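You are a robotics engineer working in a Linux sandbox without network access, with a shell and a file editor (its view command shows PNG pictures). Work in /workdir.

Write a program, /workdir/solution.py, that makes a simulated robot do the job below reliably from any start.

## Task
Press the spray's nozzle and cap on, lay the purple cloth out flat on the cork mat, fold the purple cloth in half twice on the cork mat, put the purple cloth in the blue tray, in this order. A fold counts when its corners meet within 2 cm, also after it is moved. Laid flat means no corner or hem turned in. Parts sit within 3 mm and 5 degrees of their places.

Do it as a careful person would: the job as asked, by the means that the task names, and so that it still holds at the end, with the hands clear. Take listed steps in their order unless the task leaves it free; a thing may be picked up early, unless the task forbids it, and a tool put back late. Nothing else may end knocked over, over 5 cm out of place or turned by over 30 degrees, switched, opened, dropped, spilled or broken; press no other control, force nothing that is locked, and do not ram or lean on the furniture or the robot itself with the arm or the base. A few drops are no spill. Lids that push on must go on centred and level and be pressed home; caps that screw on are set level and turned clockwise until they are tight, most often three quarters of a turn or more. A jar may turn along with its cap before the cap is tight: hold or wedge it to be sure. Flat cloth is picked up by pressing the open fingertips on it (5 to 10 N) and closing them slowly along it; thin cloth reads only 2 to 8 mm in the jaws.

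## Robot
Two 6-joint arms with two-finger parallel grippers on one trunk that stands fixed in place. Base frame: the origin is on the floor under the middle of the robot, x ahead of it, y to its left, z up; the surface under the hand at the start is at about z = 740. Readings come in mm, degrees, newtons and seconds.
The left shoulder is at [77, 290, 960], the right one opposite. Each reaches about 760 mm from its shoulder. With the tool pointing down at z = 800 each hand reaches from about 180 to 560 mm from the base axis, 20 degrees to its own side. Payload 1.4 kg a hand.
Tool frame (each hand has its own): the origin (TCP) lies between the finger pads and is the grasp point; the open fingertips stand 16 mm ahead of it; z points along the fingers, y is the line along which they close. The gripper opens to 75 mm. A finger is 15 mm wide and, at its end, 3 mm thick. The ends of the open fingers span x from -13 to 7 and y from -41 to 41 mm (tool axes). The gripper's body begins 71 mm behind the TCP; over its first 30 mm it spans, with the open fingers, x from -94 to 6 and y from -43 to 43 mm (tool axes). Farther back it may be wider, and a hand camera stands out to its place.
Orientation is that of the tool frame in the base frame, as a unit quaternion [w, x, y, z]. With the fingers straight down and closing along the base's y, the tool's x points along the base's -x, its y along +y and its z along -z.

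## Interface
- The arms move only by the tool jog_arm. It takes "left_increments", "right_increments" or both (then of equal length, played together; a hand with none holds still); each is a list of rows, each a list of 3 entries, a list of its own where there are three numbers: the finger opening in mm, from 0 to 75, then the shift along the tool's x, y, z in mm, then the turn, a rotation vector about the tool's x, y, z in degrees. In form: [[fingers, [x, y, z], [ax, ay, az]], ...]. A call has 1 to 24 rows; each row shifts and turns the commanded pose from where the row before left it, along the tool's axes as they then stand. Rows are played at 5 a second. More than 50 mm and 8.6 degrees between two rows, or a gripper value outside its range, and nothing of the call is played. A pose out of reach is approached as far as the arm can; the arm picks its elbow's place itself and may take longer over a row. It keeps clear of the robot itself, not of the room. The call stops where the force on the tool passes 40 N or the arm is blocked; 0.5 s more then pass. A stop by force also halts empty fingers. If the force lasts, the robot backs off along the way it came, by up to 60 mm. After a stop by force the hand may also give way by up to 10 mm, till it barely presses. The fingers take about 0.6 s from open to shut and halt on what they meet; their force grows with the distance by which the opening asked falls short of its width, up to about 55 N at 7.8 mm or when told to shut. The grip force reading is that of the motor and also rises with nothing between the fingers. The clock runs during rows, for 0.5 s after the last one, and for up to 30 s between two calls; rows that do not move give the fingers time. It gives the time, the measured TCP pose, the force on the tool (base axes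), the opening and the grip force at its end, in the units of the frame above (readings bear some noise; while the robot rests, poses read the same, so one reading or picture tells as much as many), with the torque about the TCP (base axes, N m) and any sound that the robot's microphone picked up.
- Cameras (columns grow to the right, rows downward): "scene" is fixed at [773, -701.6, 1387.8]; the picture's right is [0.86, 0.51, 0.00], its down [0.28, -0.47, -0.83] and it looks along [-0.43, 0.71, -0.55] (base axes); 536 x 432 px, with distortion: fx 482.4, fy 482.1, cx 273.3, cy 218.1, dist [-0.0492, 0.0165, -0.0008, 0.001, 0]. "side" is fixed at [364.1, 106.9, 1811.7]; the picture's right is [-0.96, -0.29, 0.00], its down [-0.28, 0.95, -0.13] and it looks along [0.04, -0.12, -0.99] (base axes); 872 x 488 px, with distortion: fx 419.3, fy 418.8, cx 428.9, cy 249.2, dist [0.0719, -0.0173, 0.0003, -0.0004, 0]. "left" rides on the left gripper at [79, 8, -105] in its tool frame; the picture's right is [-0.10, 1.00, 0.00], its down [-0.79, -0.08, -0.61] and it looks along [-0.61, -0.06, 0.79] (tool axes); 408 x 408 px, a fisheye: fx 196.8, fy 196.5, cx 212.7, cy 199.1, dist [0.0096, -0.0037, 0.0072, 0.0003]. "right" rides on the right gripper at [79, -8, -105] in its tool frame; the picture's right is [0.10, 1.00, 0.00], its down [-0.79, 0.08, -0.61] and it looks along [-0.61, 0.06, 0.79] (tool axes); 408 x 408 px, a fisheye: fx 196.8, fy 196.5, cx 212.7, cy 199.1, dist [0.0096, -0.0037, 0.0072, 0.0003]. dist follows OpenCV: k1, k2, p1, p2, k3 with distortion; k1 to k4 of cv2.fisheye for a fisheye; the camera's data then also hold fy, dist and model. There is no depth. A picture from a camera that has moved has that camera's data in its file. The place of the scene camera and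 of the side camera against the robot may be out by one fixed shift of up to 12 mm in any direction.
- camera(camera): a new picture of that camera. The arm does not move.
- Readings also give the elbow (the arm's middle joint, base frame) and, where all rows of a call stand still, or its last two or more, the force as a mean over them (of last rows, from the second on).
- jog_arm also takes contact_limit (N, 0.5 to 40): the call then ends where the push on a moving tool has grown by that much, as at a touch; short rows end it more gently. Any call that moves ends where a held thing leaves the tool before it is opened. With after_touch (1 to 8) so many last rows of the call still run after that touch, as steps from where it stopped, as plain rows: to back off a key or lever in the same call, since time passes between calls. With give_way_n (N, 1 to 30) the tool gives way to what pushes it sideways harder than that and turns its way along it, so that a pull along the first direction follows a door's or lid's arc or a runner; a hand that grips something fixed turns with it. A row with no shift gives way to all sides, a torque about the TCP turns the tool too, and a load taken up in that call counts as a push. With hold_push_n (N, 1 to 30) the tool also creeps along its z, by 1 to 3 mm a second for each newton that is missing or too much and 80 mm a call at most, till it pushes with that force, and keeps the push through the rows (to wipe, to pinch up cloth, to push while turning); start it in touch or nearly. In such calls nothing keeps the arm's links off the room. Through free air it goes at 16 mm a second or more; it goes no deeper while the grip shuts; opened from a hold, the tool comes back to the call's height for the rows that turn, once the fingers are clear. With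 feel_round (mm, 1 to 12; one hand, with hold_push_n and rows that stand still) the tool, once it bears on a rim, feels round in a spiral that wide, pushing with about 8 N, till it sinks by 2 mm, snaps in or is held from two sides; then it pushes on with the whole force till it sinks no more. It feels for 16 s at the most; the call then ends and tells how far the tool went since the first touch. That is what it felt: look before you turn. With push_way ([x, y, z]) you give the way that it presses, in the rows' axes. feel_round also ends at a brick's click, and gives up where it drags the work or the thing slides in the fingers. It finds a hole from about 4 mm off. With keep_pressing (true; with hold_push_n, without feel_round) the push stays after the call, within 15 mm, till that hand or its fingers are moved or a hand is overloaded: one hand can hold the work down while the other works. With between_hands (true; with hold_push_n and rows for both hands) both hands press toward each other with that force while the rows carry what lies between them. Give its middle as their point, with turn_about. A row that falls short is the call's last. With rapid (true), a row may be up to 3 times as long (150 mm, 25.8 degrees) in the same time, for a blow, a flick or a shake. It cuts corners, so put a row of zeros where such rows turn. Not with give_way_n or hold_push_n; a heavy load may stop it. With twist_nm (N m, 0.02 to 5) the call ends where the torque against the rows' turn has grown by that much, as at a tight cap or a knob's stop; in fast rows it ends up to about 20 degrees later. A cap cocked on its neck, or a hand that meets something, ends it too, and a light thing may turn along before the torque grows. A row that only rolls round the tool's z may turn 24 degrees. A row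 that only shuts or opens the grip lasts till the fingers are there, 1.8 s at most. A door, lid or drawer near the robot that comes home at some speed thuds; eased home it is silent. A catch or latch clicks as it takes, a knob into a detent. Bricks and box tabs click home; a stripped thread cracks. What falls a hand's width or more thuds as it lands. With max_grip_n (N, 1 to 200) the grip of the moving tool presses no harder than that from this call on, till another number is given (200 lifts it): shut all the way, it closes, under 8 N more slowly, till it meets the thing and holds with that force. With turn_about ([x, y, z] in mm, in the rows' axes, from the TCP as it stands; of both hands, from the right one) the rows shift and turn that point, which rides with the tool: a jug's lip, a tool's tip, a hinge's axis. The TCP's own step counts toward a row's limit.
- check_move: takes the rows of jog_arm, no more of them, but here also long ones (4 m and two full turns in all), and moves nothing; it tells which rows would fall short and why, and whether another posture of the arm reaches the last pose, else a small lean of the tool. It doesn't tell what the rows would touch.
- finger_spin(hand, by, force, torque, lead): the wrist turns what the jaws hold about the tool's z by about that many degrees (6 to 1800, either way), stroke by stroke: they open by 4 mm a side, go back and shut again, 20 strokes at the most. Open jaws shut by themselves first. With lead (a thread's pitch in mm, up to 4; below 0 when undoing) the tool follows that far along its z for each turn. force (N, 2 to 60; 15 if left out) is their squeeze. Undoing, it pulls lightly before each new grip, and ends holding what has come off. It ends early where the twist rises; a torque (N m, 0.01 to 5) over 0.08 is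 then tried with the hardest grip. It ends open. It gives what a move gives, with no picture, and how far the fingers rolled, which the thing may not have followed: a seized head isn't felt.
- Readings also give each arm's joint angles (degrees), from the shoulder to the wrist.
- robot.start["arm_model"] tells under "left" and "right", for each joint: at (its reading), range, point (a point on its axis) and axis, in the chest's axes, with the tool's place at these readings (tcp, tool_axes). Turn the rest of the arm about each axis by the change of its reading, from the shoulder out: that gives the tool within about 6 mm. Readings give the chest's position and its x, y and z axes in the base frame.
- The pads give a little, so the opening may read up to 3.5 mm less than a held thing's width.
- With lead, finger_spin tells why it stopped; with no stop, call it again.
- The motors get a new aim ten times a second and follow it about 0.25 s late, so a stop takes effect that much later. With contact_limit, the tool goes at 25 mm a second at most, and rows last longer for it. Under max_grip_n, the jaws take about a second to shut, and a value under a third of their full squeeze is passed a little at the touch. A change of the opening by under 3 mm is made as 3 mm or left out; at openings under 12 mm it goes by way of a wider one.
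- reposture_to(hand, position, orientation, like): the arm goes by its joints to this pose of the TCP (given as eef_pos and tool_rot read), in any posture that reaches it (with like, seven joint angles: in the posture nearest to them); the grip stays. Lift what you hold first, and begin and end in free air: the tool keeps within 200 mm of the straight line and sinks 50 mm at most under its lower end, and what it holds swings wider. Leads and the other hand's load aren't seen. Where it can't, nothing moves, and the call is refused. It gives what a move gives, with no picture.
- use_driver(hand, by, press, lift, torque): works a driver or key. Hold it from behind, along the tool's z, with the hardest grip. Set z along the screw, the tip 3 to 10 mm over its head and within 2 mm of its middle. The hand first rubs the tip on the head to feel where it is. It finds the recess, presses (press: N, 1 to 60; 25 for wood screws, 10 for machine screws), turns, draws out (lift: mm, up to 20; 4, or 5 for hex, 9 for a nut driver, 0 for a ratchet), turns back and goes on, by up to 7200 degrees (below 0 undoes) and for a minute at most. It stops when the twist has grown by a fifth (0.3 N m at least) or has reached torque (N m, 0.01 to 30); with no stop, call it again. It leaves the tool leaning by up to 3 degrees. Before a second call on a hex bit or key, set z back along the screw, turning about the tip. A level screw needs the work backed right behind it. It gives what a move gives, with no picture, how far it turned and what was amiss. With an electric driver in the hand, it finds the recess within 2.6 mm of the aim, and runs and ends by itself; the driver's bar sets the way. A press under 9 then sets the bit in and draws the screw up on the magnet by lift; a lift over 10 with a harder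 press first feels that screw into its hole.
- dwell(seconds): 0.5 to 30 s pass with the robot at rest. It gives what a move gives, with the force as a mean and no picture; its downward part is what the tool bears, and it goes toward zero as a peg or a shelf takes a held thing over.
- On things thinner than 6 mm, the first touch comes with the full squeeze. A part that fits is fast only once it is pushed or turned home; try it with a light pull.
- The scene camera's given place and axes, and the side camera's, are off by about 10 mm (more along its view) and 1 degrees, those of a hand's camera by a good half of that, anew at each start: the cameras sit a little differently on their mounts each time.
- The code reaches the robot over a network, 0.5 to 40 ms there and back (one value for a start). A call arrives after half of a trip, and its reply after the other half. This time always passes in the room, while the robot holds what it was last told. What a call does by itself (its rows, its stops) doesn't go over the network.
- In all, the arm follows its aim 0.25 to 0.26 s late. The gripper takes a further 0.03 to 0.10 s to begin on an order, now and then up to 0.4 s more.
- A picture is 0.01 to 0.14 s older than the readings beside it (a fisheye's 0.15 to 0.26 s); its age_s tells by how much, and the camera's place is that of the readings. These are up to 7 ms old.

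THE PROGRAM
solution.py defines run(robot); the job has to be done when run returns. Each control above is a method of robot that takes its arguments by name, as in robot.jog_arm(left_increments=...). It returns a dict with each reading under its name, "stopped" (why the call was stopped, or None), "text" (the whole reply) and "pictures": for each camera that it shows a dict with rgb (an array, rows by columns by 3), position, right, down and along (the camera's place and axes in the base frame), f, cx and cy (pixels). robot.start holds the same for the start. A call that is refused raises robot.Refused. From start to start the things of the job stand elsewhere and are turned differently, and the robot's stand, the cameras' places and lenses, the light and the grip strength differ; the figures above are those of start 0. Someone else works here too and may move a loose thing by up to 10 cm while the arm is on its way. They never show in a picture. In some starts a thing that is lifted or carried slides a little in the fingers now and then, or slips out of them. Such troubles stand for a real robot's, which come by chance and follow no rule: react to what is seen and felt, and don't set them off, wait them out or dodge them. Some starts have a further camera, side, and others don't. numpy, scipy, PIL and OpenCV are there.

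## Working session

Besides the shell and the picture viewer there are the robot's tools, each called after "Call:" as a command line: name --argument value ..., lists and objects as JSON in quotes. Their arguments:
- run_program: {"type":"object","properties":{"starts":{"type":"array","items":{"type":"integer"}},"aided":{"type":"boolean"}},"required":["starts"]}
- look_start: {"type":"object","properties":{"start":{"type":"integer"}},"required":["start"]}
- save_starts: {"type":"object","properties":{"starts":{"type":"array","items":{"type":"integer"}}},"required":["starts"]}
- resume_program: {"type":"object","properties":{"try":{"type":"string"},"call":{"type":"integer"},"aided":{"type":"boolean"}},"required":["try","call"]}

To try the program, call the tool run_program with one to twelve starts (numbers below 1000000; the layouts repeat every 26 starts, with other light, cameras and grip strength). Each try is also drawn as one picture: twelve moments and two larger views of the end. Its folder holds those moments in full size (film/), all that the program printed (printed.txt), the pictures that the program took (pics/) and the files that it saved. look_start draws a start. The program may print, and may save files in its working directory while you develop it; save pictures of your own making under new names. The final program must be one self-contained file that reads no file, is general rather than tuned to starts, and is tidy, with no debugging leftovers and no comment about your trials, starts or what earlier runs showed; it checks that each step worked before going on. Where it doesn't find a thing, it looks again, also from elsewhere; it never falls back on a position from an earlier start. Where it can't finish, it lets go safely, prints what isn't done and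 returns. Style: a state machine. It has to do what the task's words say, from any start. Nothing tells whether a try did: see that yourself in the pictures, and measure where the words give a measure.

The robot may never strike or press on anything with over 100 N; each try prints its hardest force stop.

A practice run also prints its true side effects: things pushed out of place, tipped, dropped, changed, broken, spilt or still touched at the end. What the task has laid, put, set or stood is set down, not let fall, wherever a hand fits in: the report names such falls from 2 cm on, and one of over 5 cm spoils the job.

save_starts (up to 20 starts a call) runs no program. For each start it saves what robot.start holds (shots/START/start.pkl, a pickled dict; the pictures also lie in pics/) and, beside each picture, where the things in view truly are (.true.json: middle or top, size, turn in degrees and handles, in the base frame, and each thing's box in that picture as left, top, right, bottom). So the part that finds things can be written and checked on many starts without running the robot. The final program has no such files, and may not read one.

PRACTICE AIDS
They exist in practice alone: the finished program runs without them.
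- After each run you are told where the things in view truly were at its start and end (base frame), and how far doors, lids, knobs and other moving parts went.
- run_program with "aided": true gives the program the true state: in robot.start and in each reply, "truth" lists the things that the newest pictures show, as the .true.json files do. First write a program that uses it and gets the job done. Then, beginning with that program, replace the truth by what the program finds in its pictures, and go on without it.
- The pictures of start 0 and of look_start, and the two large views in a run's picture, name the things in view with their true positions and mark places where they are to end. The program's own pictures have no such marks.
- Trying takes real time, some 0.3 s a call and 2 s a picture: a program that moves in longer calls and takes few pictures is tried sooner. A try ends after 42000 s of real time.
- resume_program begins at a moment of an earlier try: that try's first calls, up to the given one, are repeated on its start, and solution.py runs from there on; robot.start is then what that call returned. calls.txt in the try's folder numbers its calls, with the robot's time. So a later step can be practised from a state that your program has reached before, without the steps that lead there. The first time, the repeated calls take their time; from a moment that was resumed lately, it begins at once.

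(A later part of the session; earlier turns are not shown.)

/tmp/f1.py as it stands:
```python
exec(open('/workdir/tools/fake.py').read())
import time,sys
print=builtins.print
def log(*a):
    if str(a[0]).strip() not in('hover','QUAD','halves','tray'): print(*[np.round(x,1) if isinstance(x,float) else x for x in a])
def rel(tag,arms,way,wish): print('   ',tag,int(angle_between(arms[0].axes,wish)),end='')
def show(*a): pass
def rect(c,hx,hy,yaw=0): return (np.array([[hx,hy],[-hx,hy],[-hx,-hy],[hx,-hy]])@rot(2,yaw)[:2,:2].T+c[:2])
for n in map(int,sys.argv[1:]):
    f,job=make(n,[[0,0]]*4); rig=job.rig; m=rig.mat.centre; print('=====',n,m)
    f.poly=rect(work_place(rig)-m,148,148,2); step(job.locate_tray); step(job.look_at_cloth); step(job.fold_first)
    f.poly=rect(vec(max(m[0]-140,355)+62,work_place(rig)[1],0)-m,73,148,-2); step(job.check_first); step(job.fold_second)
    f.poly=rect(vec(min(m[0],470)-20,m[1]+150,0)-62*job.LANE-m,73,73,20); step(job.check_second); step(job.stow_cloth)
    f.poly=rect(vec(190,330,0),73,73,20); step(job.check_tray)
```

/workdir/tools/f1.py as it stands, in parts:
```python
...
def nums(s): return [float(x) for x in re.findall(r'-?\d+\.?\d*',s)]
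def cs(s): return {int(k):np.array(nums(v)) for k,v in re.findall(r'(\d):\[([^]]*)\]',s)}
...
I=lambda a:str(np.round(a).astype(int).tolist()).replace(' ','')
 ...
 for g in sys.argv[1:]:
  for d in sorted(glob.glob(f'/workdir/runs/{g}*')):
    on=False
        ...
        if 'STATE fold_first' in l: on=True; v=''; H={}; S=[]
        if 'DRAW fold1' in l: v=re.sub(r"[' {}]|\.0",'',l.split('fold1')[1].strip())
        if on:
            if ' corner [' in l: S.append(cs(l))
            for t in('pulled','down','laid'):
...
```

Call:
run_program --starts '[26,27,28,29,31,35,37,38,43,45]' --aided true

```text
start 26: the program ran to its end; ended at 486 s after 346 calls; force stops 0; side effects: none; picture: runs/116_start26/film.png
truly, at the start (base frame, mm): screen spray bottle middle [486.0, -245.0, 797.0], turned -74.0 degrees; black spray nozzle middle [389.0, -268.0, 748.0], turned 77.0 degrees; teal spray cap middle [341.0, -250.0, 753.0], turned 71.0 degrees; purple cloth middle [371.0, 323.0, 759.0], its own corners [[451.0, 321.0, 743.0], [423.0, 248.0, 741.0], [302.0, 335.0, 741.0], [381.0, 419.0, 741.0]], 24% lying open; cork mat top [438.0, -20.0, 743.0], turned -90.0 degrees; blue tray top [633.0, 310.0, 744.0], turned -90.0 degrees; new display middle [391.0, -406.0, 755.0], turned -90.0 degrees; cracked display middle [458.0, -557.0, 775.0], turned -90.0 degrees; blue keypad cover middle [458.0, -583.0, 777.0], turned -90.0 degrees; small parts board middle [463.0, -406.0, 746.0], turned -90.0 degrees; red scrap tray middle [463.0, -751.0, 752.0], turned -90.0 degrees
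truly, at the end (base frame, mm): screen spray bottle middle [486.0, -245.0, 797.0], turned -74.0 degrees; black spray nozzle middle [389.0, -268.0, 748.0], turned 77.0 degrees; teal spray cap middle [341.0, -250.0, 753.0], turned 71.0 degrees; purple cloth middle [514.0, -22.0, 755.0], its own corners [[562.0, 137.0, 744.0], [560.0, -129.0, 744.0], [482.0, -111.0, 744.0], [431.0, -53.0, 748.0]], 38% lying open; cork mat top [438.0, -20.0, 743.0], turned -90.0 degrees; blue tray top [633.0, 310.0, 744.0], turned -90.0 degrees; blue tray middle [633.0, 310.0, 755.0], turned -90.0 degrees; small parts board middle [463.0, -406.0, 746.0], turned -90.0 degrees; new display middle [391.0, -406.0, 755.0], turned -90.0 degrees; cracked display middle [458.0, -557.0, 775.0], turned -90.0 degrees; blue keypad cover middle [458.0, -583.0, 777.0], turned -90.0 degrees

start 27: the program ran to its end; ended at 494 s after 352 calls; force stops 0; side effects: none; picture: runs/116_start27/film.png
truly, at the start (base frame, mm): screen spray bottle middle [488.0, -296.0, 797.0], turned 156.0 degrees; black spray nozzle middle [517.0, -355.0, 748.0], turned 59.0 degrees; teal spray cap middle [403.0, -334.0, 753.0], turned -171.0 degrees; purple cloth middle [457.0, 277.0, 761.0], its own corners [[535.0, 284.0, 752.0], [496.0, 222.0, 741.0], [389.0, 252.0, 741.0], [397.0, 376.0, 741.0]], 30% lying open; cork mat top [538.0, -70.0, 743.0], turned -90.0 degrees; blue tray top [733.0, 260.0, 744.0], turned -90.0 degrees; new display middle [491.0, -456.0, 755.0], turned -90.0 degrees; cracked display middle [558.0, -607.0, 775.0], turned -90.0 degrees; small parts board middle [563.0, -456.0, 746.0], turned -90.0 degrees; blue keypad cover middle [558.0, -633.0, 777.0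], turned -90.0 degrees
truly, at the end (base frame, mm): screen spray bottle middle [488.0, -296.0, 797.0], turned 156.0 degrees; black spray nozzle middle [517.0, -355.0, 748.0], turned 59.0 degrees; teal spray cap middle [403.0, -334.0, 753.0], turned -171.0 degrees; purple cloth middle [541.0, 217.0, 760.0], its own corners [[446.0, 192.0, 741.0], [409.0, 196.0, 749.0], [513.0, 187.0, 741.0], [565.0, 206.0, 743.0]], 27% lying open; cork mat top [538.0, -70.0, 743.0], turned -90.0 degrees; blue tray top [733.0, 261.0, 744.0], turned -90.0 degrees; new display middle [491.0, -456.0, 755.0], turned -90.0 degrees; blue tray middle [733.0, 261.0, 755.0], turned -90.0 degrees; small parts board middle [563.0, -456.0, 746.0], turned -90.0 degrees

start 28: the program ran to its end; ended at 493 s after 331 calls; force stops 3, the hardest at 44 N; side effects: none; picture: runs/116_start28/film.png
truly, at the start (base frame, mm): screen spray bottle middle [296.0, -281.0, 797.0], turned -51.0 degrees; black spray nozzle middle [410.0, -270.0, 748.0], turned 41.0 degrees; teal spray cap middle [606.0, -227.0, 753.0], turned -101.0 degrees; purple cloth middle [356.0, 263.0, 757.0], its own corners [[438.0, 275.0, 742.0], [401.0, 203.0, 741.0], [280.0, 263.0, 741.0], [300.0, 387.0, 741.0]], 32% lying open; cork mat top [388.0, -20.0, 743.0], turned -90.0 degrees; blue tray top [583.0, 310.0, 744.0], turned -90.0 degrees; new display middle [341.0, -406.0, 755.0], turned -90.0 degrees; cracked display middle [408.0, -557.0, 775.0], turned -90.0 degrees; small parts board middle [413.0, -406.0, 746.0], turned -90.0 degrees; blue keypad cover middle [408.0, -583.0, 777.0], turned -90.0 degrees; blue tray middle [583.0, 310.0, 755.0], turned -90.0 degrees; red scrap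 tray middle [413.0, -751.0, 752.0], turned -90.0 degrees; keypad cellphone leaflet middle [647.0, -583.0, 873.0], turned -90.0 degrees
truly, at the end (base frame, mm): screen spray bottle middle [296.0, -281.0, 797.0], turned -51.0 degrees; black spray nozzle middle [417.0, -253.0, 747.0], turned -168.0 degrees; teal spray cap middle [606.0, -227.0, 753.0], turned -101.0 degrees; purple cloth middle [472.0, -23.0, 755.0], its own corners [[549.0, 124.0, 747.0], [555.0, -99.0, 744.0], [408.0, -96.0, 744.0], [361.0, 73.0, 744.0]], 50% lying open; cork mat top [388.0, -20.0, 743.0], turned -90.0 degrees; blue tray top [583.0, 315.0, 744.0], turned -91.0 degrees; blue tray middle [583.0, 315.0, 755.0], turned -91.0 degrees; small parts board middle [413.0, -406.0, 746.0], turned -90.0 degrees; new display middle [341.0, -406.0, 755.0], turned -90.0 degrees

start 29: the program ran to its end; ended at 488 s after 361 calls; force stops 0; side effects: none; picture: runs/116_start29/film.png
truly, at the start (base frame, mm): screen spray bottle middle [352.0, -407.0, 797.0], turned -98.0 degrees; black spray nozzle middle [435.0, -234.0, 748.0], turned -66.0 degrees; teal spray cap middle [425.0, -281.0, 753.0], turned -25.0 degrees; purple cloth middle [435.0, 336.0, 760.0], its own corners [[512.0, 374.0, 743.0], [502.0, 288.0, 742.0], [373.0, 289.0, 741.0], [401.0, 379.0, 793.0]], 24% lying open; cork mat top [488.0, -20.0, 743.0], turned -90.0 degrees; blue tray top [683.0, 310.0, 744.0], turned -90.0 degrees; new display middle [441.0, -406.0, 755.0], turned -90.0 degrees; steel display retainer middle [508.0, -557.0, 775.0], turned -90.0 degrees; cracked display middle [508.0, -557.0, 775.0], turned -90.0 degrees; blue keypad cover middle [508.0, -583.0, 777.0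], turned -90.0 degrees; small parts board middle [513.0, -406.0, 746.0], turned -90.0 degrees
truly, at the end (base frame, mm): screen spray bottle middle [352.0, -407.0, 797.0], turned -98.0 degrees; black spray nozzle middle [435.0, -234.0, 748.0], turned -66.0 degrees; teal spray cap middle [425.0, -281.0, 753.0], turned -25.0 degrees; purple cloth middle [578.0, -26.0, 750.0], its own corners [[587.0, -190.0, 745.0], [544.0, -135.0, 744.0], [552.0, 83.0, 744.0], [566.0, 76.0, 744.0]], 36% lying open; cork mat top [488.0, -20.0, 743.0], turned -90.0 degrees; blue tray top [683.0, 310.0, 744.0], turned -90.0 degrees; blue tray middle [683.0, 310.0, 755.0], turned -90.0 degrees; small parts board middle [513.0, -406.0, 746.0], turned -90.0 degrees; new display middle [441.0, -406.0, 755.0], turned -90.0 degrees; steel display retainer middle [508.0, -557.0, 775.0], turned -90.0 degrees; cracked display middle [508.0, -557.0, 775.0], turned -90.0 degrees; blue keypad cover middle [508.0, -583.0, 777.0], turned -90.0 degrees; keypad cellphone leaflet middle [747.0, -583.0, 873.0], turned -90.0 degrees

start 31: the program ran to its end; ended at 513 s after 352 calls; force stops 0; side effects: none; picture: runs/116_start31/film.png
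truly, at the start (base frame, mm): screen spray bottle middle [431.0, -272.0, 797.0], turned 127.0 degrees; black spray nozzle middle [368.0, -245.0, 748.0], turned -67.0 degrees; teal spray cap middle [328.0, -317.0, 753.0], turned 93.0 degrees; purple cloth middle [437.0, 316.0, 762.0], its own corners [[512.0, 361.0, 742.0], [512.0, 274.0, 741.0], [378.0, 270.0, 741.0], [401.0, 403.0, 741.0]], 26% lying open; cork mat top [488.0, -20.0, 743.0], turned -90.0 degrees; blue tray top [683.0, 310.0, 744.0], turned -90.0 degrees; new display middle [441.0, -406.0, 755.0], turned -90.0 degrees; cracked display middle [508.0, -557.0, 775.0], turned -90.0 degrees; blue keypad cover middle [508.0, -583.0, 777.0], turned -90.0 degrees; small parts board middle [513.0, -406.0, 746.0], turned -90.0 degrees
truly, at the end (base frame, mm): screen spray bottle middle [431.0, -272.0, 797.0], turned 127.0 degrees; black spray nozzle middle [368.0, -245.0, 748.0], turned -67.0 degrees; teal spray cap middle [328.0, -317.0, 753.0], turned 93.0 degrees; purple cloth middle [541.0, -10.0, 750.0], its own corners [[611.0, -112.0, 746.0], [458.0, 7.0, 746.0], [628.0, 160.0, 744.0], [625.0, -115.0, 744.0]], 56% lying open; cork mat top [488.0, -20.0, 743.0], turned -90.0 degrees; blue tray top [683.0, 310.0, 744.0], turned -90.0 degrees; blue tray middle [683.0, 310.0, 755.0], turned -90.0 degrees; small parts board middle [513.0, -406.0, 746.0], turned -90.0 degrees; new display middle [441.0, -406.0, 755.0], turned -90.0 degrees; cracked display middle [508.0, -557.0, 775.0], turned -90.0 degrees

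start 35: the program ran to its end; ended at 516 s after 361 calls; force stops 0; side effects: none; picture: runs/116_start35/film.png
truly, at the start (base frame, mm): screen spray bottle middle [411.0, -402.0, 797.0], turned 3.0 degrees; black spray nozzle middle [370.0, -285.0, 748.0], turned 41.0 degrees; teal spray cap middle [592.0, -337.0, 753.0], turned -72.0 degrees; purple cloth middle [469.0, 280.0, 760.0], its own corners [[550.0, 273.0, 742.0], [493.0, 207.0, 741.0], [391.0, 303.0, 741.0], [493.0, 371.0, 741.0]], 26% lying open; cork mat top [538.0, -70.0, 743.0], turned -90.0 degrees; blue tray top [733.0, 260.0, 744.0], turned -90.0 degrees; new display middle [491.0, -456.0, 755.0], turned -90.0 degrees; cracked display middle [558.0, -607.0, 775.0], turned -90.0 degrees; blue keypad cover middle [558.0, -633.0, 777.0], turned -90.0 degrees; small parts board middle [563.0, -456.0, 746.0], turned -90.0 degrees
truly, at the end (base frame, mm): screen spray bottle middle [411.0, -402.0, 797.0], turned 3.0 degrees; black spray nozzle middle [370.0, -285.0, 748.0], turned 41.0 degrees; teal spray cap middle [592.0, -337.0, 753.0], turned -72.0 degrees; purple cloth middle [535.0, -53.0, 745.0], its own corners [[675.0, -194.0, 744.0], [402.0, -187.0, 744.0], [388.0, 90.0, 744.0], [681.0, 88.0, 749.0]], 97% lying open; cork mat top [538.0, -70.0, 743.0], turned -90.0 degrees; blue tray top [733.0, 260.0, 744.0], turned -90.0 degrees; new display middle [491.0, -456.0, 755.0], turned -90.0 degrees; small parts board middle [563.0, -456.0, 746.0], turned -90.0 degrees; blue tray middle [733.0, 260.0, 755.0], turned -90.0 degrees; cracked display middle [558.0, -607.0, 775.0], turned -90.0 degrees

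start 37: the program ran to its end; ended at 491 s after 350 calls; force stops 0; side effects: none; picture: runs/116_start37/film.png
truly, at the start (base frame, mm): screen spray bottle middle [593.0, -276.0, 797.0], turned 165.0 degrees; black spray nozzle middle [410.0, -289.0, 748.0], turned -45.0 degrees; teal spray cap middle [365.0, -291.0, 753.0], turned 80.0 degrees; purple cloth middle [426.0, 292.0, 759.0], its own corners [[509.0, 292.0, 741.0], [466.0, 216.0, 741.0], [358.0, 305.0, 741.0], [449.0, 390.0, 741.0]], 27% lying open; cork mat top [488.0, -20.0, 743.0], turned -90.0 degrees; blue tray top [683.0, 310.0, 744.0], turned -90.0 degrees; new display middle [441.0, -406.0, 755.0], turned -90.0 degrees; cracked display middle [508.0, -557.0, 775.0], turned -90.0 degrees; blue keypad cover middle [508.0, -583.0, 777.0], turned -90.0 degrees; small parts board middle [513.0, -406.0, 746.0], turned -90.0 degrees
truly, at the end (base frame, mm): screen spray bottle middle [593.0, -276.0, 797.0], turned 165.0 degrees; black spray nozzle middle [410.0, -289.0, 748.0], turned -45.0 degrees; teal spray cap middle [365.0, -291.0, 753.0], turned 80.0 degrees; purple cloth middle [388.0, -7.0, 749.0], its own corners [[454.0, -147.0, 744.0], [321.0, 69.0, 744.0], [454.0, 145.0, 744.0], [459.0, -135.0, 752.0]], 46% lying open; cork mat top [488.0, -20.0, 743.0], turned -90.0 degrees; blue tray top [683.0, 310.0, 744.0], turned -90.0 degrees; new display middle [441.0, -406.0, 755.0], turned -90.0 degrees; small parts board middle [513.0, -406.0, 746.0], turned -90.0 degrees; blue tray middle [683.0, 310.0, 755.0], turned -90.0 degrees

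start 38: the program ran to its end; ended at 487 s after 358 calls; force stops 0; side effects: none; picture: runs/116_start38/film.png
truly, at the start (base frame, mm): screen spray bottle middle [421.0, -286.0, 797.0], turned 59.0 degrees; black spray nozzle middle [697.0, -268.0, 748.0], turned -175.0 degrees; teal spray cap middle [570.0, -238.0, 753.0], turned 137.0 degrees; purple cloth middle [417.0, 320.0, 758.0], its own corners [[500.0, 334.0, 741.0], [463.0, 258.0, 742.0], [325.0, 313.0, 741.0], [362.0, 434.0, 741.0]], 30% lying open; cork mat top [488.0, -20.0, 743.0], turned -90.0 degrees; blue tray top [683.0, 310.0, 744.0], turned -90.0 degrees; new display middle [441.0, -406.0, 755.0], turned -90.0 degrees; cracked display middle [508.0, -557.0, 775.0], turned -90.0 degrees; blue keypad cover middle [508.0, -583.0, 777.0], turned -90.0 degrees; small parts board middle [513.0, -406.0, 746.0], turned -90.0 degrees
truly, at the end (base frame, mm): screen spray bottle middle [421.0, -286.0, 797.0], turned 59.0 degrees; black spray nozzle middle [697.0, -268.0, 748.0], turned -175.0 degrees; teal spray cap middle [570.0, -238.0, 753.0], turned 137.0 degrees; purple cloth middle [386.0, -93.0, 750.0], its own corners [[432.0, -187.0, 748.0], [423.0, -175.0, 761.0], [448.0, -153.0, 745.0], [459.0, -154.0, 760.0]], 27% lying open; cork mat top [488.0, -20.0, 743.0], turned -90.0 degrees; blue tray top [683.0, 310.0, 744.0], turned -90.0 degrees; new display middle [441.0, -406.0, 755.0], turned -90.0 degrees; small parts board middle [513.0, -406.0, 746.0], turned -90.0 degrees; blue tray middle [683.0, 310.0, 755.0], turned -90.0 degrees; cracked display middle [508.0, -557.0, 775.0], turned -90.0 degrees; blue keypad cover middle [508.0, -583.0, 777.0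], turned -90.0 degrees

start 43: the program ran to its end; ended at 516 s after 365 calls; force stops 0; side effects: none; picture: runs/116_start43/film.png
truly, at the start (base frame, mm): screen spray bottle middle [410.0, -359.0, 797.0], turned -82.0 degrees; black spray nozzle middle [466.0, -319.0, 748.0], turned 95.0 degrees; teal spray cap middle [761.0, -252.0, 753.0], turned 161.0 degrees; purple cloth middle [463.0, 263.0, 758.0], its own corners [[533.0, 300.0, 741.0], [535.0, 210.0, 747.0], [393.0, 216.0, 741.0], [375.0, 354.0, 741.0]], 28% lying open; cork mat top [538.0, -70.0, 743.0], turned -90.0 degrees; blue tray top [733.0, 260.0, 744.0], turned -90.0 degrees; new display middle [491.0, -456.0, 755.0], turned -90.0 degrees; cracked display middle [558.0, -607.0, 775.0], turned -90.0 degrees; blue keypad cover middle [558.0, -633.0, 777.0], turned -90.0 degrees; small parts board middle [563.0, -456.0, 746.0], turned -90.0 degrees
truly, at the end (base frame, mm): screen spray bottle middle [410.0, -359.0, 797.0], turned -82.0 degrees; black spray nozzle middle [466.0, -319.0, 748.0], turned 95.0 degrees; teal spray cap middle [761.0, -252.0, 753.0], turned 161.0 degrees; purple cloth middle [572.0, -34.0, 750.0], its own corners [[661.0, -198.0, 752.0], [454.0, -67.0, 744.0], [637.0, 102.0, 751.0], [661.0, 93.0, 744.0]], 55% lying open; cork mat top [538.0, -70.0, 743.0], turned -90.0 degrees; blue tray top [734.0, 265.0, 744.0], turned -91.0 degrees; blue tray middle [734.0, 265.0, 755.0], turned -91.0 degrees; small parts board middle [563.0, -456.0, 746.0], turned -90.0 degrees; new display middle [491.0, -456.0, 755.0], turned -90.0 degrees; cracked display middle [558.0, -607.0, 775.0], turned -90.0 degrees; blue keypad cover middle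 [558.0, -633.0, 777.0], turned -90.0 degrees; keypad cellphone leaflet middle [797.0, -633.0, 873.0], turned -90.0 degrees

start 45: the program ran to its end; ended at 481 s after 356 calls; force stops 0; side effects: none; picture: runs/116_start45/film.png
truly, at the start (base frame, mm): screen spray bottle middle [672.0, -320.0, 797.0], turned -100.0 degrees; black spray nozzle middle [499.0, -357.0, 748.0], turned 77.0 degrees; teal spray cap middle [400.0, -345.0, 753.0], turned -159.0 degrees; purple cloth middle [443.0, 279.0, 760.0], its own corners [[512.0, 337.0, 746.0], [509.0, 250.0, 741.0], [369.0, 229.0, 741.0], [363.0, 367.0, 741.0]], 28% lying open; cork mat top [488.0, -70.0, 743.0], turned -90.0 degrees; blue tray top [683.0, 260.0, 744.0], turned -90.0 degrees; new display middle [441.0, -456.0, 755.0], turned -90.0 degrees; steel display retainer middle [508.0, -607.0, 775.0], turned -90.0 degrees; cracked display middle [508.0, -607.0, 775.0], turned -90.0 degrees; small parts board middle [513.0, -456.0, 746.0], turned -90.0 degrees; blue keypad cover middle [508.0, -633.0, 777.0], turned -90.0 degrees
truly, at the end (base frame, mm): screen spray bottle middle [672.0, -320.0, 797.0], turned -100.0 degrees; black spray nozzle middle [499.0, -357.0, 748.0], turned 77.0 degrees; teal spray cap middle [400.0, -345.0, 753.0], turned -159.0 degrees; purple cloth middle [482.0, -66.0, 745.0], its own corners [[634.0, 74.0, 747.0], [619.0, -216.0, 747.0], [328.0, -194.0, 761.0], [347.0, 72.0, 761.0]], 96% lying open; cork mat top [488.0, -70.0, 743.0], turned -90.0 degrees; blue tray top [683.0, 262.0, 744.0], turned -90.0 degrees; new display middle [441.0, -456.0, 755.0], turned -90.0 degrees; small parts board middle [513.0, -456.0, 746.0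], turned -90.0 degrees; blue tray middle [683.0, 262.0, 755.0], turned -90.0 degrees
```

```bash
cd /workdir && python3 tools/line.py 116_; for d in runs/116_*; do echo $d; grep -E "DRAW|laid [lr] w|pushed|nudged|tips|MISS|FAILED|STOP" $d/dev.txt | sed 's/  */ /g; s/ w[0-9.]* ([^)]*)//g' | cut -c1-150 | head -24; done
```

```text
116/26 24 F 54 R< 54 p> 85 R< 98 |258s M1[-12,3,6][-2,-12,-11] M2:31 F 22 R>
116/27 30 F 36 R> 49 p< 86 R> 93 R< 97 |316s M1[-6,7,-10][0,-11,-15] M2:18 T41 DONE F
116/28 32 F 27 R< 35 R> 84 R< 87 R> 76 R< 88 R !_did_not_get_the_cloth 35 p>
116/29 24 F 30 R< 84 R> 95 R< 99 |256s M1[-13,-1,0][-10,-4,0] M2:20 T17 DONE F 30 R>
116/31 26 F 34 R< 36 p> 75 R< 94 R> 96 R< 96 |404s M1[-24,7,5][-27,-7,0] p>
116/35 26 F 32 R< 40 R> 97 |210s M1[-6,4,-5][1,-7,-11] p> 95 |329s M1[-7,3,-4][-23,-10,9] p> 95 R<
116/37 27 F 28 R< 46 R> 94 |227s M1[-6,-1,-1][-2,8,1] M2:33 T37 DONE F 31 R<
116/38 30 F 29 R> 90 R< 98 |207s M1[-36,31,-2][-18,6,-11] p> 83 R< 97 |379s M1[-17,7,-6][-8,2,-17]
116/43 28 F 37 R> 46 R< 73 R> 94 |277s M1[-3,6,0][-7,-3,-2] M2:30 F 35 R>
116/45 28 F 32 R< 79 R> 96 |218s M1[-14,5,0][-10,-1,-18] M2:42 F 26 R> 44 R< 96
runs/116_start26
[175] DRAW fold1 {'tilt5': 25.0, 'fall1': (22.0, (9.0, 5.0), 24.0)}
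[205] laid l 2:[-12,2,1] 3:[0,0,4] r 0:[-4,0,1] 1:[-14,9,11]
[216] pushed l 2:[-3,2,9] 3:[2,2,8] r 0:[3,-1,5] 1:[9,13,13]
[216] tips ['[-8,29,0,2]', '[-3,29,1,1]']
[222] nudged l 2:[-10,4,2] 3:[2,1,8] r 0:[0,-1,1] 1:[-2,11,12]
[227] MISS1 [[3,2],[0,1]] ['[-12,3,6]', '[-2,-12,-11]']
[228] DRAW fold2 {'arc': 'fast', 'inset2': 27.0, 'tilt5': 10.0}
[278] laid r 0:[4,2,1] 1:[26,-7,11] 2:[20,12,8] 3:[25,20,15]
[286] pushed r 0:[4,2,1] 1:[26,-7,11] 2:[22,13,6] 3:[29,19,6]
[286] tips ['[-7,25,0,4]']
[290] nudged r 0:[4,2,1] 1:[26,-7,11] 2:[22,13,6] 3:[30,18,10]
[295] MISS2 fold2 max 31 first ['[-5,8,4]', '[-10,-22,-10]'] second ['[15,-26,-9]', '[20,4,5]']
runs/116_start27
[212] DRAW fold1 {'tilt5': 25.0, 'fall1': (22.0, (9.0, 5.0), 24.0)}
[242] laid l 0:[-9,3,11] 1:[2,-3,1] r 2:[-4,1,1] 3:[-7,11,17]
[253] pushed l 0:[1,3,12] 1:[0,-4,1] r 2:[-4,0,1] 3:[1,11,15]
[253] tips ['[-7,29,0,2]', '[-13,30,0,2]']
[259] nudged l 0:[-5,3,11] 1:[2,-3,1] r 2:[-4,0,1] 3:[-3,11,16]
[264] MISS1 [[1,0],[2,3]] ['[-6,7,-10]', '[0,-11,-15]']
[265] DRAW fold2 {'arc': 'fast', 'inset2': 27.0, 'tilt5': 25.0}
[293] laid r 0:[-26,7,11] 1:[-20,10,15] 2:[2,3,1] 3:[14,4,14]
[301] pushed r 0:[15,4,5] 1:[21,6,9] 2:[9,5,1] 3:[24,7,10]
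[301] tips ['[1,24,-1,3]']
[305] nudged r 0:[4,2,10] 1:[2,5,15] 2:[4,4,1] 3:[17,5,14]
[310] MISS2 fold2 max 18 first ['[-3,-2,5]', '[0,-13,-13]'] second ['[1,2,-14]', '[-2,13,4]']
[341] MISS2 tray max 41 first ['[14,0,0]', '[-9,-12,-13]'] second ['[17,-2,-18]', '[40,10,-5]']
runs/116_start28
[270] STOP jog_arm stopped in row 2 (left hand): the force on the tool passed its limit at 41 N (the readings are from after the stop); the commanded 
[281] STOP jog_arm stopped in row 2 (left hand): the force on the tool passed its limit at 42 N (the readings are from after the stop); the commanded 
[292] STOP jog_arm stopped in row 2 (left hand): the force on the tool passed its limit at 44 N (the readings are from after the stop); the commanded 
[296] FAILED the fingers did not get the cloth
runs/116_start29
[186] DRAW fold1 {'tilt5': 25.0, 'fall1': (22.0, (14.0, 9.0), 24.0)}
[216] laid l 0:[2,2,1] 1:[-12,0,8] r 2:[-11,2,2] 3:[2,1,1]
[227] pushed l 0:[6,3,4] 1:[4,1,7] r 2:[-6,3,1] 3:[2,1,1]
[227] tips ['[-8,28,-1,2]', '[-11,29,-1,3]']
[233] nudged l 0:[5,3,1] 1:[-8,2,1] r 2:[-8,4,1] 3:[2,0,1]
[238] MISS1 [[0,1],[3,2]] ['[-13,-1,0]', '[-10,-4,0]']
[239] DRAW fold2 {'arc': 'fast', 'inset2': 27.0, 'tilt5': 10.0}
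[267] laid r 0:[-8,6,7] 1:[-17,-6,4] 2:[5,-3,1] 3:[0,8,1]
[275] pushed r 0:[4,4,17] 1:[-7,-5,3] 2:[7,-2,1] 3:[2,8,1]
[275] tips ['[-5,24,-1,4]']
[279] nudged r 0:[-4,4,18] 1:[-14,-3,1] 2:[6,-3,2] 3:[1,8,1]
[284] MISS2 fold2 max 20 first ['[-7,10,17]', '[-11,-5,-1]'] second ['[-4,5,-17]', '[0,20,1]']
[314] MISS2 tray max 17 first ['[4,8,3]', '[-3,2,-1]'] second ['[9,1,-6]', '[16,7,-2]']
runs/116_start31
[275] DRAW fold1 {'tilt5': 25.0, 'fall1': (22.0, (14.0, 9.0), 24.0)}
[305] laid l 1:[2,-1,6] 2:[-31,0,7] r 0:[-5,0,1] 3:[-36,6,1]
[316] pushed l 1:[8,0,2] 2:[3,3,4] r 0:[14,4,2] 3:[6,18,3]
[316] tips ['[-5,26,0,2]', '[0,28,0,1]']
[322] nudged l 1:[7,-2,6] 2:[-17,5,1] r 0:[13,2,1] 3:[-14,10,1]
[327] MISS1 [[1,2],[0,3]] ['[-24,7,5]', '[-27,-7,0]']
runs/116_start35
[150] DRAW fold1 {'tilt5': 25.0, 'fall1': (22.0, (9.0, 5.0), 24.0)}
[180] laid l 2:[-8,2,5] 3:[3,-1,1] r 0:[-4,-2,1] 1:[-4,2,12]
[191] pushed l 2:[-5,2,5] 3:[3,-1,1] r 0:[0,-2,1] 1:[2,3,14]
[191] tips ['[-8,29,1,3]', '[-5,28,1,1]']
[197] nudged l 2:[-4,3,6] 3:[2,-1,1] r 0:[-3,-3,2] 1:[-3,4,13]
[202] MISS1 [[3,2],[0,1]] ['[-6,4,-5]', '[1,-7,-11]']
[234] DRAW fold1 {'tilt5': 25.0, 'fall1': (22.0, (9.0, 5.0), 24.0)}
[278] laid l 2:[1,-1,2] 3:[-10,3,7] r 0:[-27,10,1] 1:[6,1,11]
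[289] pushed l 2:[2,-1,1] 3:[0,3,4] r 0:[-6,24,10] 1:[16,9,7]
[289] tips ['[-4,28,0,3]', '[-2,27,0,1]']
[295] nudged l 2:[1,-1,1] 3:[-6,2,5] r 0:[-12,16,1] 1:[11,6,10]
[300] MISS1 [[2,3],[1,0]] ['[-7,3,-4]', '[-23,-10,9]']
runs/116_start37
[155] DRAW fold1 {'tilt5': 25.0, 'fall1': (22.0, (9.0, 5.0), 24.0)}
[185] laid l 0:[-2,-2,3] 3:[2,1,1] r 1:[-6,-8,1] 2:[-1,1,2]
[196] pushed l 0:[-2,-1,4] 3:[2,1,1] r 1:[-6,-8,1] 2:[-1,1,2]
[196] tips ['[-9,29,0,2]', '[-10,30,0,3]']
[202] nudged l 0:[-4,0,2] 3:[2,1,1] r 1:[-3,-7,1] 2:[-1,1,2]
[207] MISS1 [[3,0],[2,1]] ['[-6,-1,-1]', '[-2,8,1]']
[208] DRAW fold2 {'arc': 'fast', 'inset2': 13.0, 'tilt5': 25.0}
[236] laid r 0:[-12,1,4] 1:[25,-15,1] 2:[12,3,1] 3:[4,6,17]
[244] pushed r 0:[10,1,1] 1:[25,-14,1] 2:[14,4,7] 3:[17,8,24]
[244] tips ['[-2,24,0,3]']
[248] nudged r 0:[-2,-2,4] 1:[25,-15,1] 2:[12,3,3] 3:[9,5,23]
[253] MISS2 fold2 max 33 first ['[-7,11,19]', '[-17,-14,2]'] second ['[2,3,-20]', '[12,28,-3]']
[283] MISS2 tray max 37 first ['[12,11,14]', '[-16,7,3]'] second ['[9,-5,-11]', '[37,-1,0]']
runs/116_start38
[69] STOP jog_arm stopped in row 12 (left hand): the held thing left the tool; the commanded pose is now the measured one
[147] DRAW fold1 {'tilt5': 5.0, 'fall1': (22.0, (14.0, 9.0), 24.0)}
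[177] laid l 0:[3,1,5] 1:[-33,32,7] r 2:[-18,-7,11] 3:[1,3,1]
[188] pushed l 0:[3,1,6] 1:[-17,36,5] r 2:[-18,-7,11] 3:[1,3,1]
[188] tips ['[-15,30,0,4]', '[-23,29,0,5]']
[194] nudged l 0:[7,0,4] 1:[-28,33,6] r 2:[-15,-3,12] 3:[3,4,1]
[199] MISS1 [[0,1],[3,2]] ['[-36,31,-2]', '[-18,6,-11]']
[265] DRAW fold1 {'tilt5': 25.0, 'fall1': (22.0, (14.0, 9.0), 24.0)}
[295] laid l 0:[-17,6,11] 1:[3,-1,1] r 2:[1,-4,2] 3:[-7,-7,18]
[306] pushed l 0:[1,2,5] 1:[4,0,2] r 2:[2,-5,1] 3:[0,-4,19]
[306] tips ['[-7,28,0,2]', '[-8,29,1,2]']
[312] nudged l 0:[-12,5,7] 1:[5,-1,1] r 2:[2,-5,1] 3:[-6,-6,18]
[317] MISS1 [[1,0],[2,3]] ['[-17,7,-6]', '[-8,2,-17]']
[318] DRAW fold2 {'arc': 'fast', 'inset2': 27.0, 'tilt5': 10.0}
[346] laid r 0:[-28,11,2] 1:[-20,29,13] 2:[8,5,2] 3:[9,-6,16]
[354] pushed r 0:[-4,26,28] 1:[-2,32,24] 2:[8,5,2] 3:[9,-6,17]
[354] tips ['[-4,26,0,5]']
[358] nudged r 0:[-28,17,5] 1:[-17,27,18] 2:[8,5,2] 3:[8,-6,17]
runs/116_start43
[84] STOP jog_arm stopped in row 1 (left hand): the held thing left the tool; the commanded pose is now the measured one
[194] DRAW fold1 {'tilt5': 25.0, 'fall1': (22.0, (14.0, 9.0), 24.0)}
[235] laid l 0:[-4,2,1] 1:[-17,9,4] r 2:[-6,-1,7] 3:[5,-2,5]
[246] pushed l 0:[-4,2,1] 1:[-4,11,3] r 2:[-2,0,9] 3:[5,-2,5]
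[246] tips ['[-10,29,0,3]', '[-7,27,1,3]']
[252] nudged l 0:[-4,1,1] 1:[-6,8,1] r 2:[-1,0,8] 3:[6,-2,6]
[257] MISS1 [[0,1],[3,2]] ['[-3,6,0]', '[-7,-3,-2]']
[258] DRAW fold2 {'arc': 'fast', 'inset2': 27.0, 'tilt5': 25.0}
[286] laid r 0:[8,8,7] 1:[20,4,14] 2:[3,1,4] 3:[2,8,1]
[294] pushed r 0:[24,7,9] 1:[34,3,14] 2:[8,1,5] 3:[4,9,5]
[294] tips ['[-3,25,0,3]']
[298] nudged r 0:[22,6,6] 1:[31,3,12] 2:[6,1,4] 3:[3,8,1]
[303] MISS2 fold2 max 30 first ['[-3,-9,-6]', '[-7,-3,-3]'] second ['[-2,-19,-5]', '[2,-25,-8]']
runs/116_start45
[162] DRAW fold1 {'tilt5': 5.0, 'fall1': (22.0, (9.0, 5.0), 24.0)}
[203] laid l 0:[3,2,1] 1:[-10,5,1] r 2:[-9,2,19] 3:[2,1,1]
[214] pushed l 0:[3,2,1] 1:[-10,5,1] r 2:[-3,2,19] 3:[2,1,1]
[214] tips ['[-14,27,0,4]', '[-17,30,0,5]']
[220] nudged l 0:[3,2,1] 1:[-12,6,1] r 2:[-7,2,19] 3:[2,1,1]
[225] MISS1 [[0,1],[3,2]] ['[-14,5,0]', '[-10,-1,-18]']
[226] DRAW fold2 {'arc': 'fast', 'inset2': 27.0, 'tilt5': 10.0}
[254] laid r 0:[25,10,6] 1:[-21,-24,4] 2:[16,-17,1] 3:[8,14,1]
[262] pushed r 0:[21,3,23] 1:[-10,-5,14] 2:[17,-17,4] 3:[9,14,1]
[262] tips ['[3,26,0,1]']
[266] nudged r 0:[2,3,15] 1:[-17,-21,2] 2:[16,-17,1] 3:[8,14,1]
[271] MISS2 fold2 max 42 first ['[-23,21,13]', '[-31,-7,0]'] second ['[-10,6,-14]', '[-2,34,-1]']
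```

```bash
cd /workdir
cat > tools/f2.py <<'E'
# usage: f2.py RUNGLOB : fold 2: lower pair (B-C, goal frame: inward y, inward x) per stage; held pair; result
import sys,glob,re,numpy as np
from f1 import cs,I,nums
rows=[]
for g in sys.argv[1:]:
  for d in sorted(glob.glob(f'/workdir/runs/{g}*')):
    on=False
    for l in open(d+'/dev.txt'):
        if 'MISS1' in l: D,A,C,B=map(int,nums(l.split('MISS1')[1])[:4])
        if 'STATE take_end' in l: on=True; s=[]; n=0; v=''; H=''; c0=None; pre=''
        if 'DRAW fold2' in l: v=re.sub(r"[' {}]|\.0",'',l.split('fold2')[1].strip())
        if not on: continue
        if ' rake ' in l: n+=1
        if ' corner [' in l and not pre:
            c=cs(l)
            if D in c and A in c: pre=f'D{I(c[D])}A{I(c[A])}'
        if ' lifted ' in l:
            c=cs(l); H=re.search(r'w\d+\.\d',l)[0]+f' D{I(c.get(D,0))}A{I(c.get(A,0))}'
        if re.search(' (far r|arc|laid r) ',l):
            c=cs(l.split('|')[-1])
            if B in c and C in c:
                if ' far ' in l: s=[]
                s.append(I((c[B]-c[C])[:2]))
                if ' laid ' in l: res='D'+I(c.get(D,0)-c[C])+'A'+I(c.get(A,0)-c[C])+'C'+I(c[C][:2]); rows.append(np.r_[c.get(D,0)-c[C],c.get(A,0)-c[C],c[B]-c[C]])
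        if 'TRUE fold2' in l: top=nums(l.split('top')[1])[0]
        if 'MISS2 fold2' in l:
            on=False; print(d.split('/')[-1].replace('_start','/'),v[:int(__import__('os').environ.get('V',40))],f'n{n}',pre,H,''.join(s),res,'top',int(top-743),'M',l.split('max')[1].split()[0])
R=np.array(rows); m=np.median(R,0); print(len(R),'DAB',I(m.reshape(3,3)),I(1.48*np.median(abs(R-m),0).reshape(3,3)))
E
V=0 tools/py tools/f2.py 100_ 114_ 116_
```

```text
100/0  n1 D[-1,9,5]A[12,5,14] w2.3 D[-2,-5,11]A[-1,-8,14] [-1,-8][-1,-8][-1,-8][-1,-8][-1,-8][-1,-8][-2,-11][-2,-11] D[2,-7,7]A[-10,-9,0]C[3,8] top 32 M 14
100/1  n2 D[2,5,5]A[11,13,12] w2.4 D[3,-16,-8]A[7,-8,6] [3,-1][3,-1][4,1][3,-1][3,-1][3,-2][4,-5][4,-4] D[-2,-15,8]A[-5,-5,0]C[2,4] top 50 M 17
100/13  n2 D[-1,12,1]A[3,5,13] w2.3 D[-2,4,-3]A[-2,-4,26] [6,-17][6,-17][7,-17][7,-17][7,-17][7,-17][7,-21][7,-20] D[-8,-7,16]A[-31,-14,13]C[8,12] top 29 M 38
100/18  n1 D[-1,3,1]A[1,4,11] w2.4 D[-3,0,-2]A[-1,-12,14] [12,7][13,7][14,7][14,7][14,7][14,7][14,6][14,5] D[-37,35,16]A[-55,28,3]C[28,-15] top 28 M 72
100/3  n1 D[-4,13,1]A[2,3,9] w2.8 D[-2,5,-1]A[-2,-9,13] [5,-3][5,-3][5,-3][5,-3][5,-3][5,-3][5,-3][2,-3] D[12,3,15]A[5,-7,5]C[0,0] top 26 M 19
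100/6  n4 D[4,10,1]A[3,-2,1] w2.6 D[-2,-6,9]A[-2,-13,17] [17,-31][18,-32][18,-31][18,-32][18,-32][18,-32][18,-41][18,-39] D[1,-9,4]A[-6,-17,14]C[-3,17] top 41 M 43
100/9  n1 D[1,7,9]A[15,14,11] w2.3 D[-2,-2,7]A[-2,-4,10] [4,-6][4,-6][3,-6][3,-6][3,-6][3,-6][2,-5][1,-5] D[13,-19,3]A[9,-16,-3]C[-1,7] top 15 M 22
114/11  n3 D[5,-1,1]A[1,8,3] w2.2 D[-21,-19,-2]A[-2,-21,2] [27,-11][27,-11][29,-14][29,-14][29,-14][29,-14][29,-16][29,-16] D[-4,3,22]A[-25,5,11]C[3,-1] top 36 M 57
114/11  n1 D[1,10,1]A[4,2,13] w2.9 D[-2,-1,0]A[-1,-19,13] [15,10][15,10][14,11][14,11][15,11][15,11][15,0][16,5] D[2,12,17]A[-2,-2,10]C[4,-2] top 22 M 20
114/12  n1 D[1,8,1]A[3,-1,12] w2.6 D[-4,0,-1]A[-2,-17,14] [11,4][12,4][13,4][13,4][13,4][13,4][9,3][9,4] D[-4,19,17]A[-19,12,11]C[1,-2] top 28 M 29
114/17  n1 D[6,0,1]A[5,5,7] w2.7 D[-3,-6,0]A[2,-23,15] [10,-1][11,-1][11,-2][11,-2][11,-2][11,-2][8,-2][5,-2] D[15,0,13]A[-2,-14,5]C[4,1] top 30 M 23
114/19  n1 D[1,10,9]A[7,1,15] w2.5 D[-1,-16,18]A[1,-27,22] [15,-5][15,-5][16,-6][16,-6][16,-6][16,-6][16,-10][16,-9] D[-8,1,4]A[-1,-11,-2]C[7,0] top 39 M 27
114/21  n1 D[5,8,5]A[8,7,16] w2.0 D[-10,-10,-4]A[-2,2,6] [8,-12][8,-13][8,-13][8,-13][8,-13][8,-13][7,-14][7,-15] D[19,2,8]A[-6,2,0]C[-1,11] top 47 M 26
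114/24  n1 D[7,-2,1]A[4,0,2] w2.0 D[-13,-13,5]A[-1,-14,12] [15,-16][14,-16][14,-16][14,-16][14,-16][14,-17][14,-19][14,-17] D[-6,-12,16]A[-24,-13,3]C[8,6] top 26 M 38
114/7  n1 D[-1,19,1]A[2,8,19] w2.5 D[-2,3,-2]A[-3,-17,17] [5,-14][5,-14][6,-13][6,-14][6,-14][6,-14][7,-15][7,-15] D[-7,-4,15]A[-28,-5,0]C[5,12] top 32 M 37
116/26  n2 D[1,11,8]A[3,-1,2] w2.5 D[-11,-12,-19]A[-36,-28,-7] [16,-9][23,-9][22,-9][22,-9] D[21,18,14]A[16,10,7]C[4,2] top 39 M 31
116/27  n1 D[-1,7,1]A[6,1,11] w2.3 D[-2,-10,13]A[0,-27,15] [11,0][12,1][12,1][12,1] D[-22,7,14]A[-28,4,10]C[2,3] top 29 M 18
116/29  n1 D[1,13,1]A[-1,0,1] w2.6 D[-3,-3,14]A[-6,-20,23] [4,-11][4,-11][5,-11][5,-11] D[-8,-2,6]A[-17,-14,3]C[0,8] top 39 M 20
116/37  n1 D[0,7,1]A[-1,1,2] w2.5 D[-3,1,-1]A[-3,-13,13] [10,-14][9,-14][12,-18][13,-18] D[-8,3,16]A[-24,-2,3]C[12,3] top 37 M 33
116/43  n1 D[1,3,1]A[7,0,1] w2.7 D[-10,-19,-7]A[-6,-30,-7] [3,-7][2,-7][3,-6][1,-7] D[6,0,6]A[18,-4,13]C[2,8] top 39 M 30
116/45  n1 D[0,14,1]A[4,0,1] w2.4 D[-10,-18,0]A[-2,-3,31] [9,-20][9,-22][8,-24][8,-31] D[17,-4,5]A[-29,-38,3]C[8,14] top 21 M 42
25 DAB [[-2,1,13],[-13,-5,3],[8,-9,3]] [[9,7,6],[18,13,4],[9,9,4]]
```

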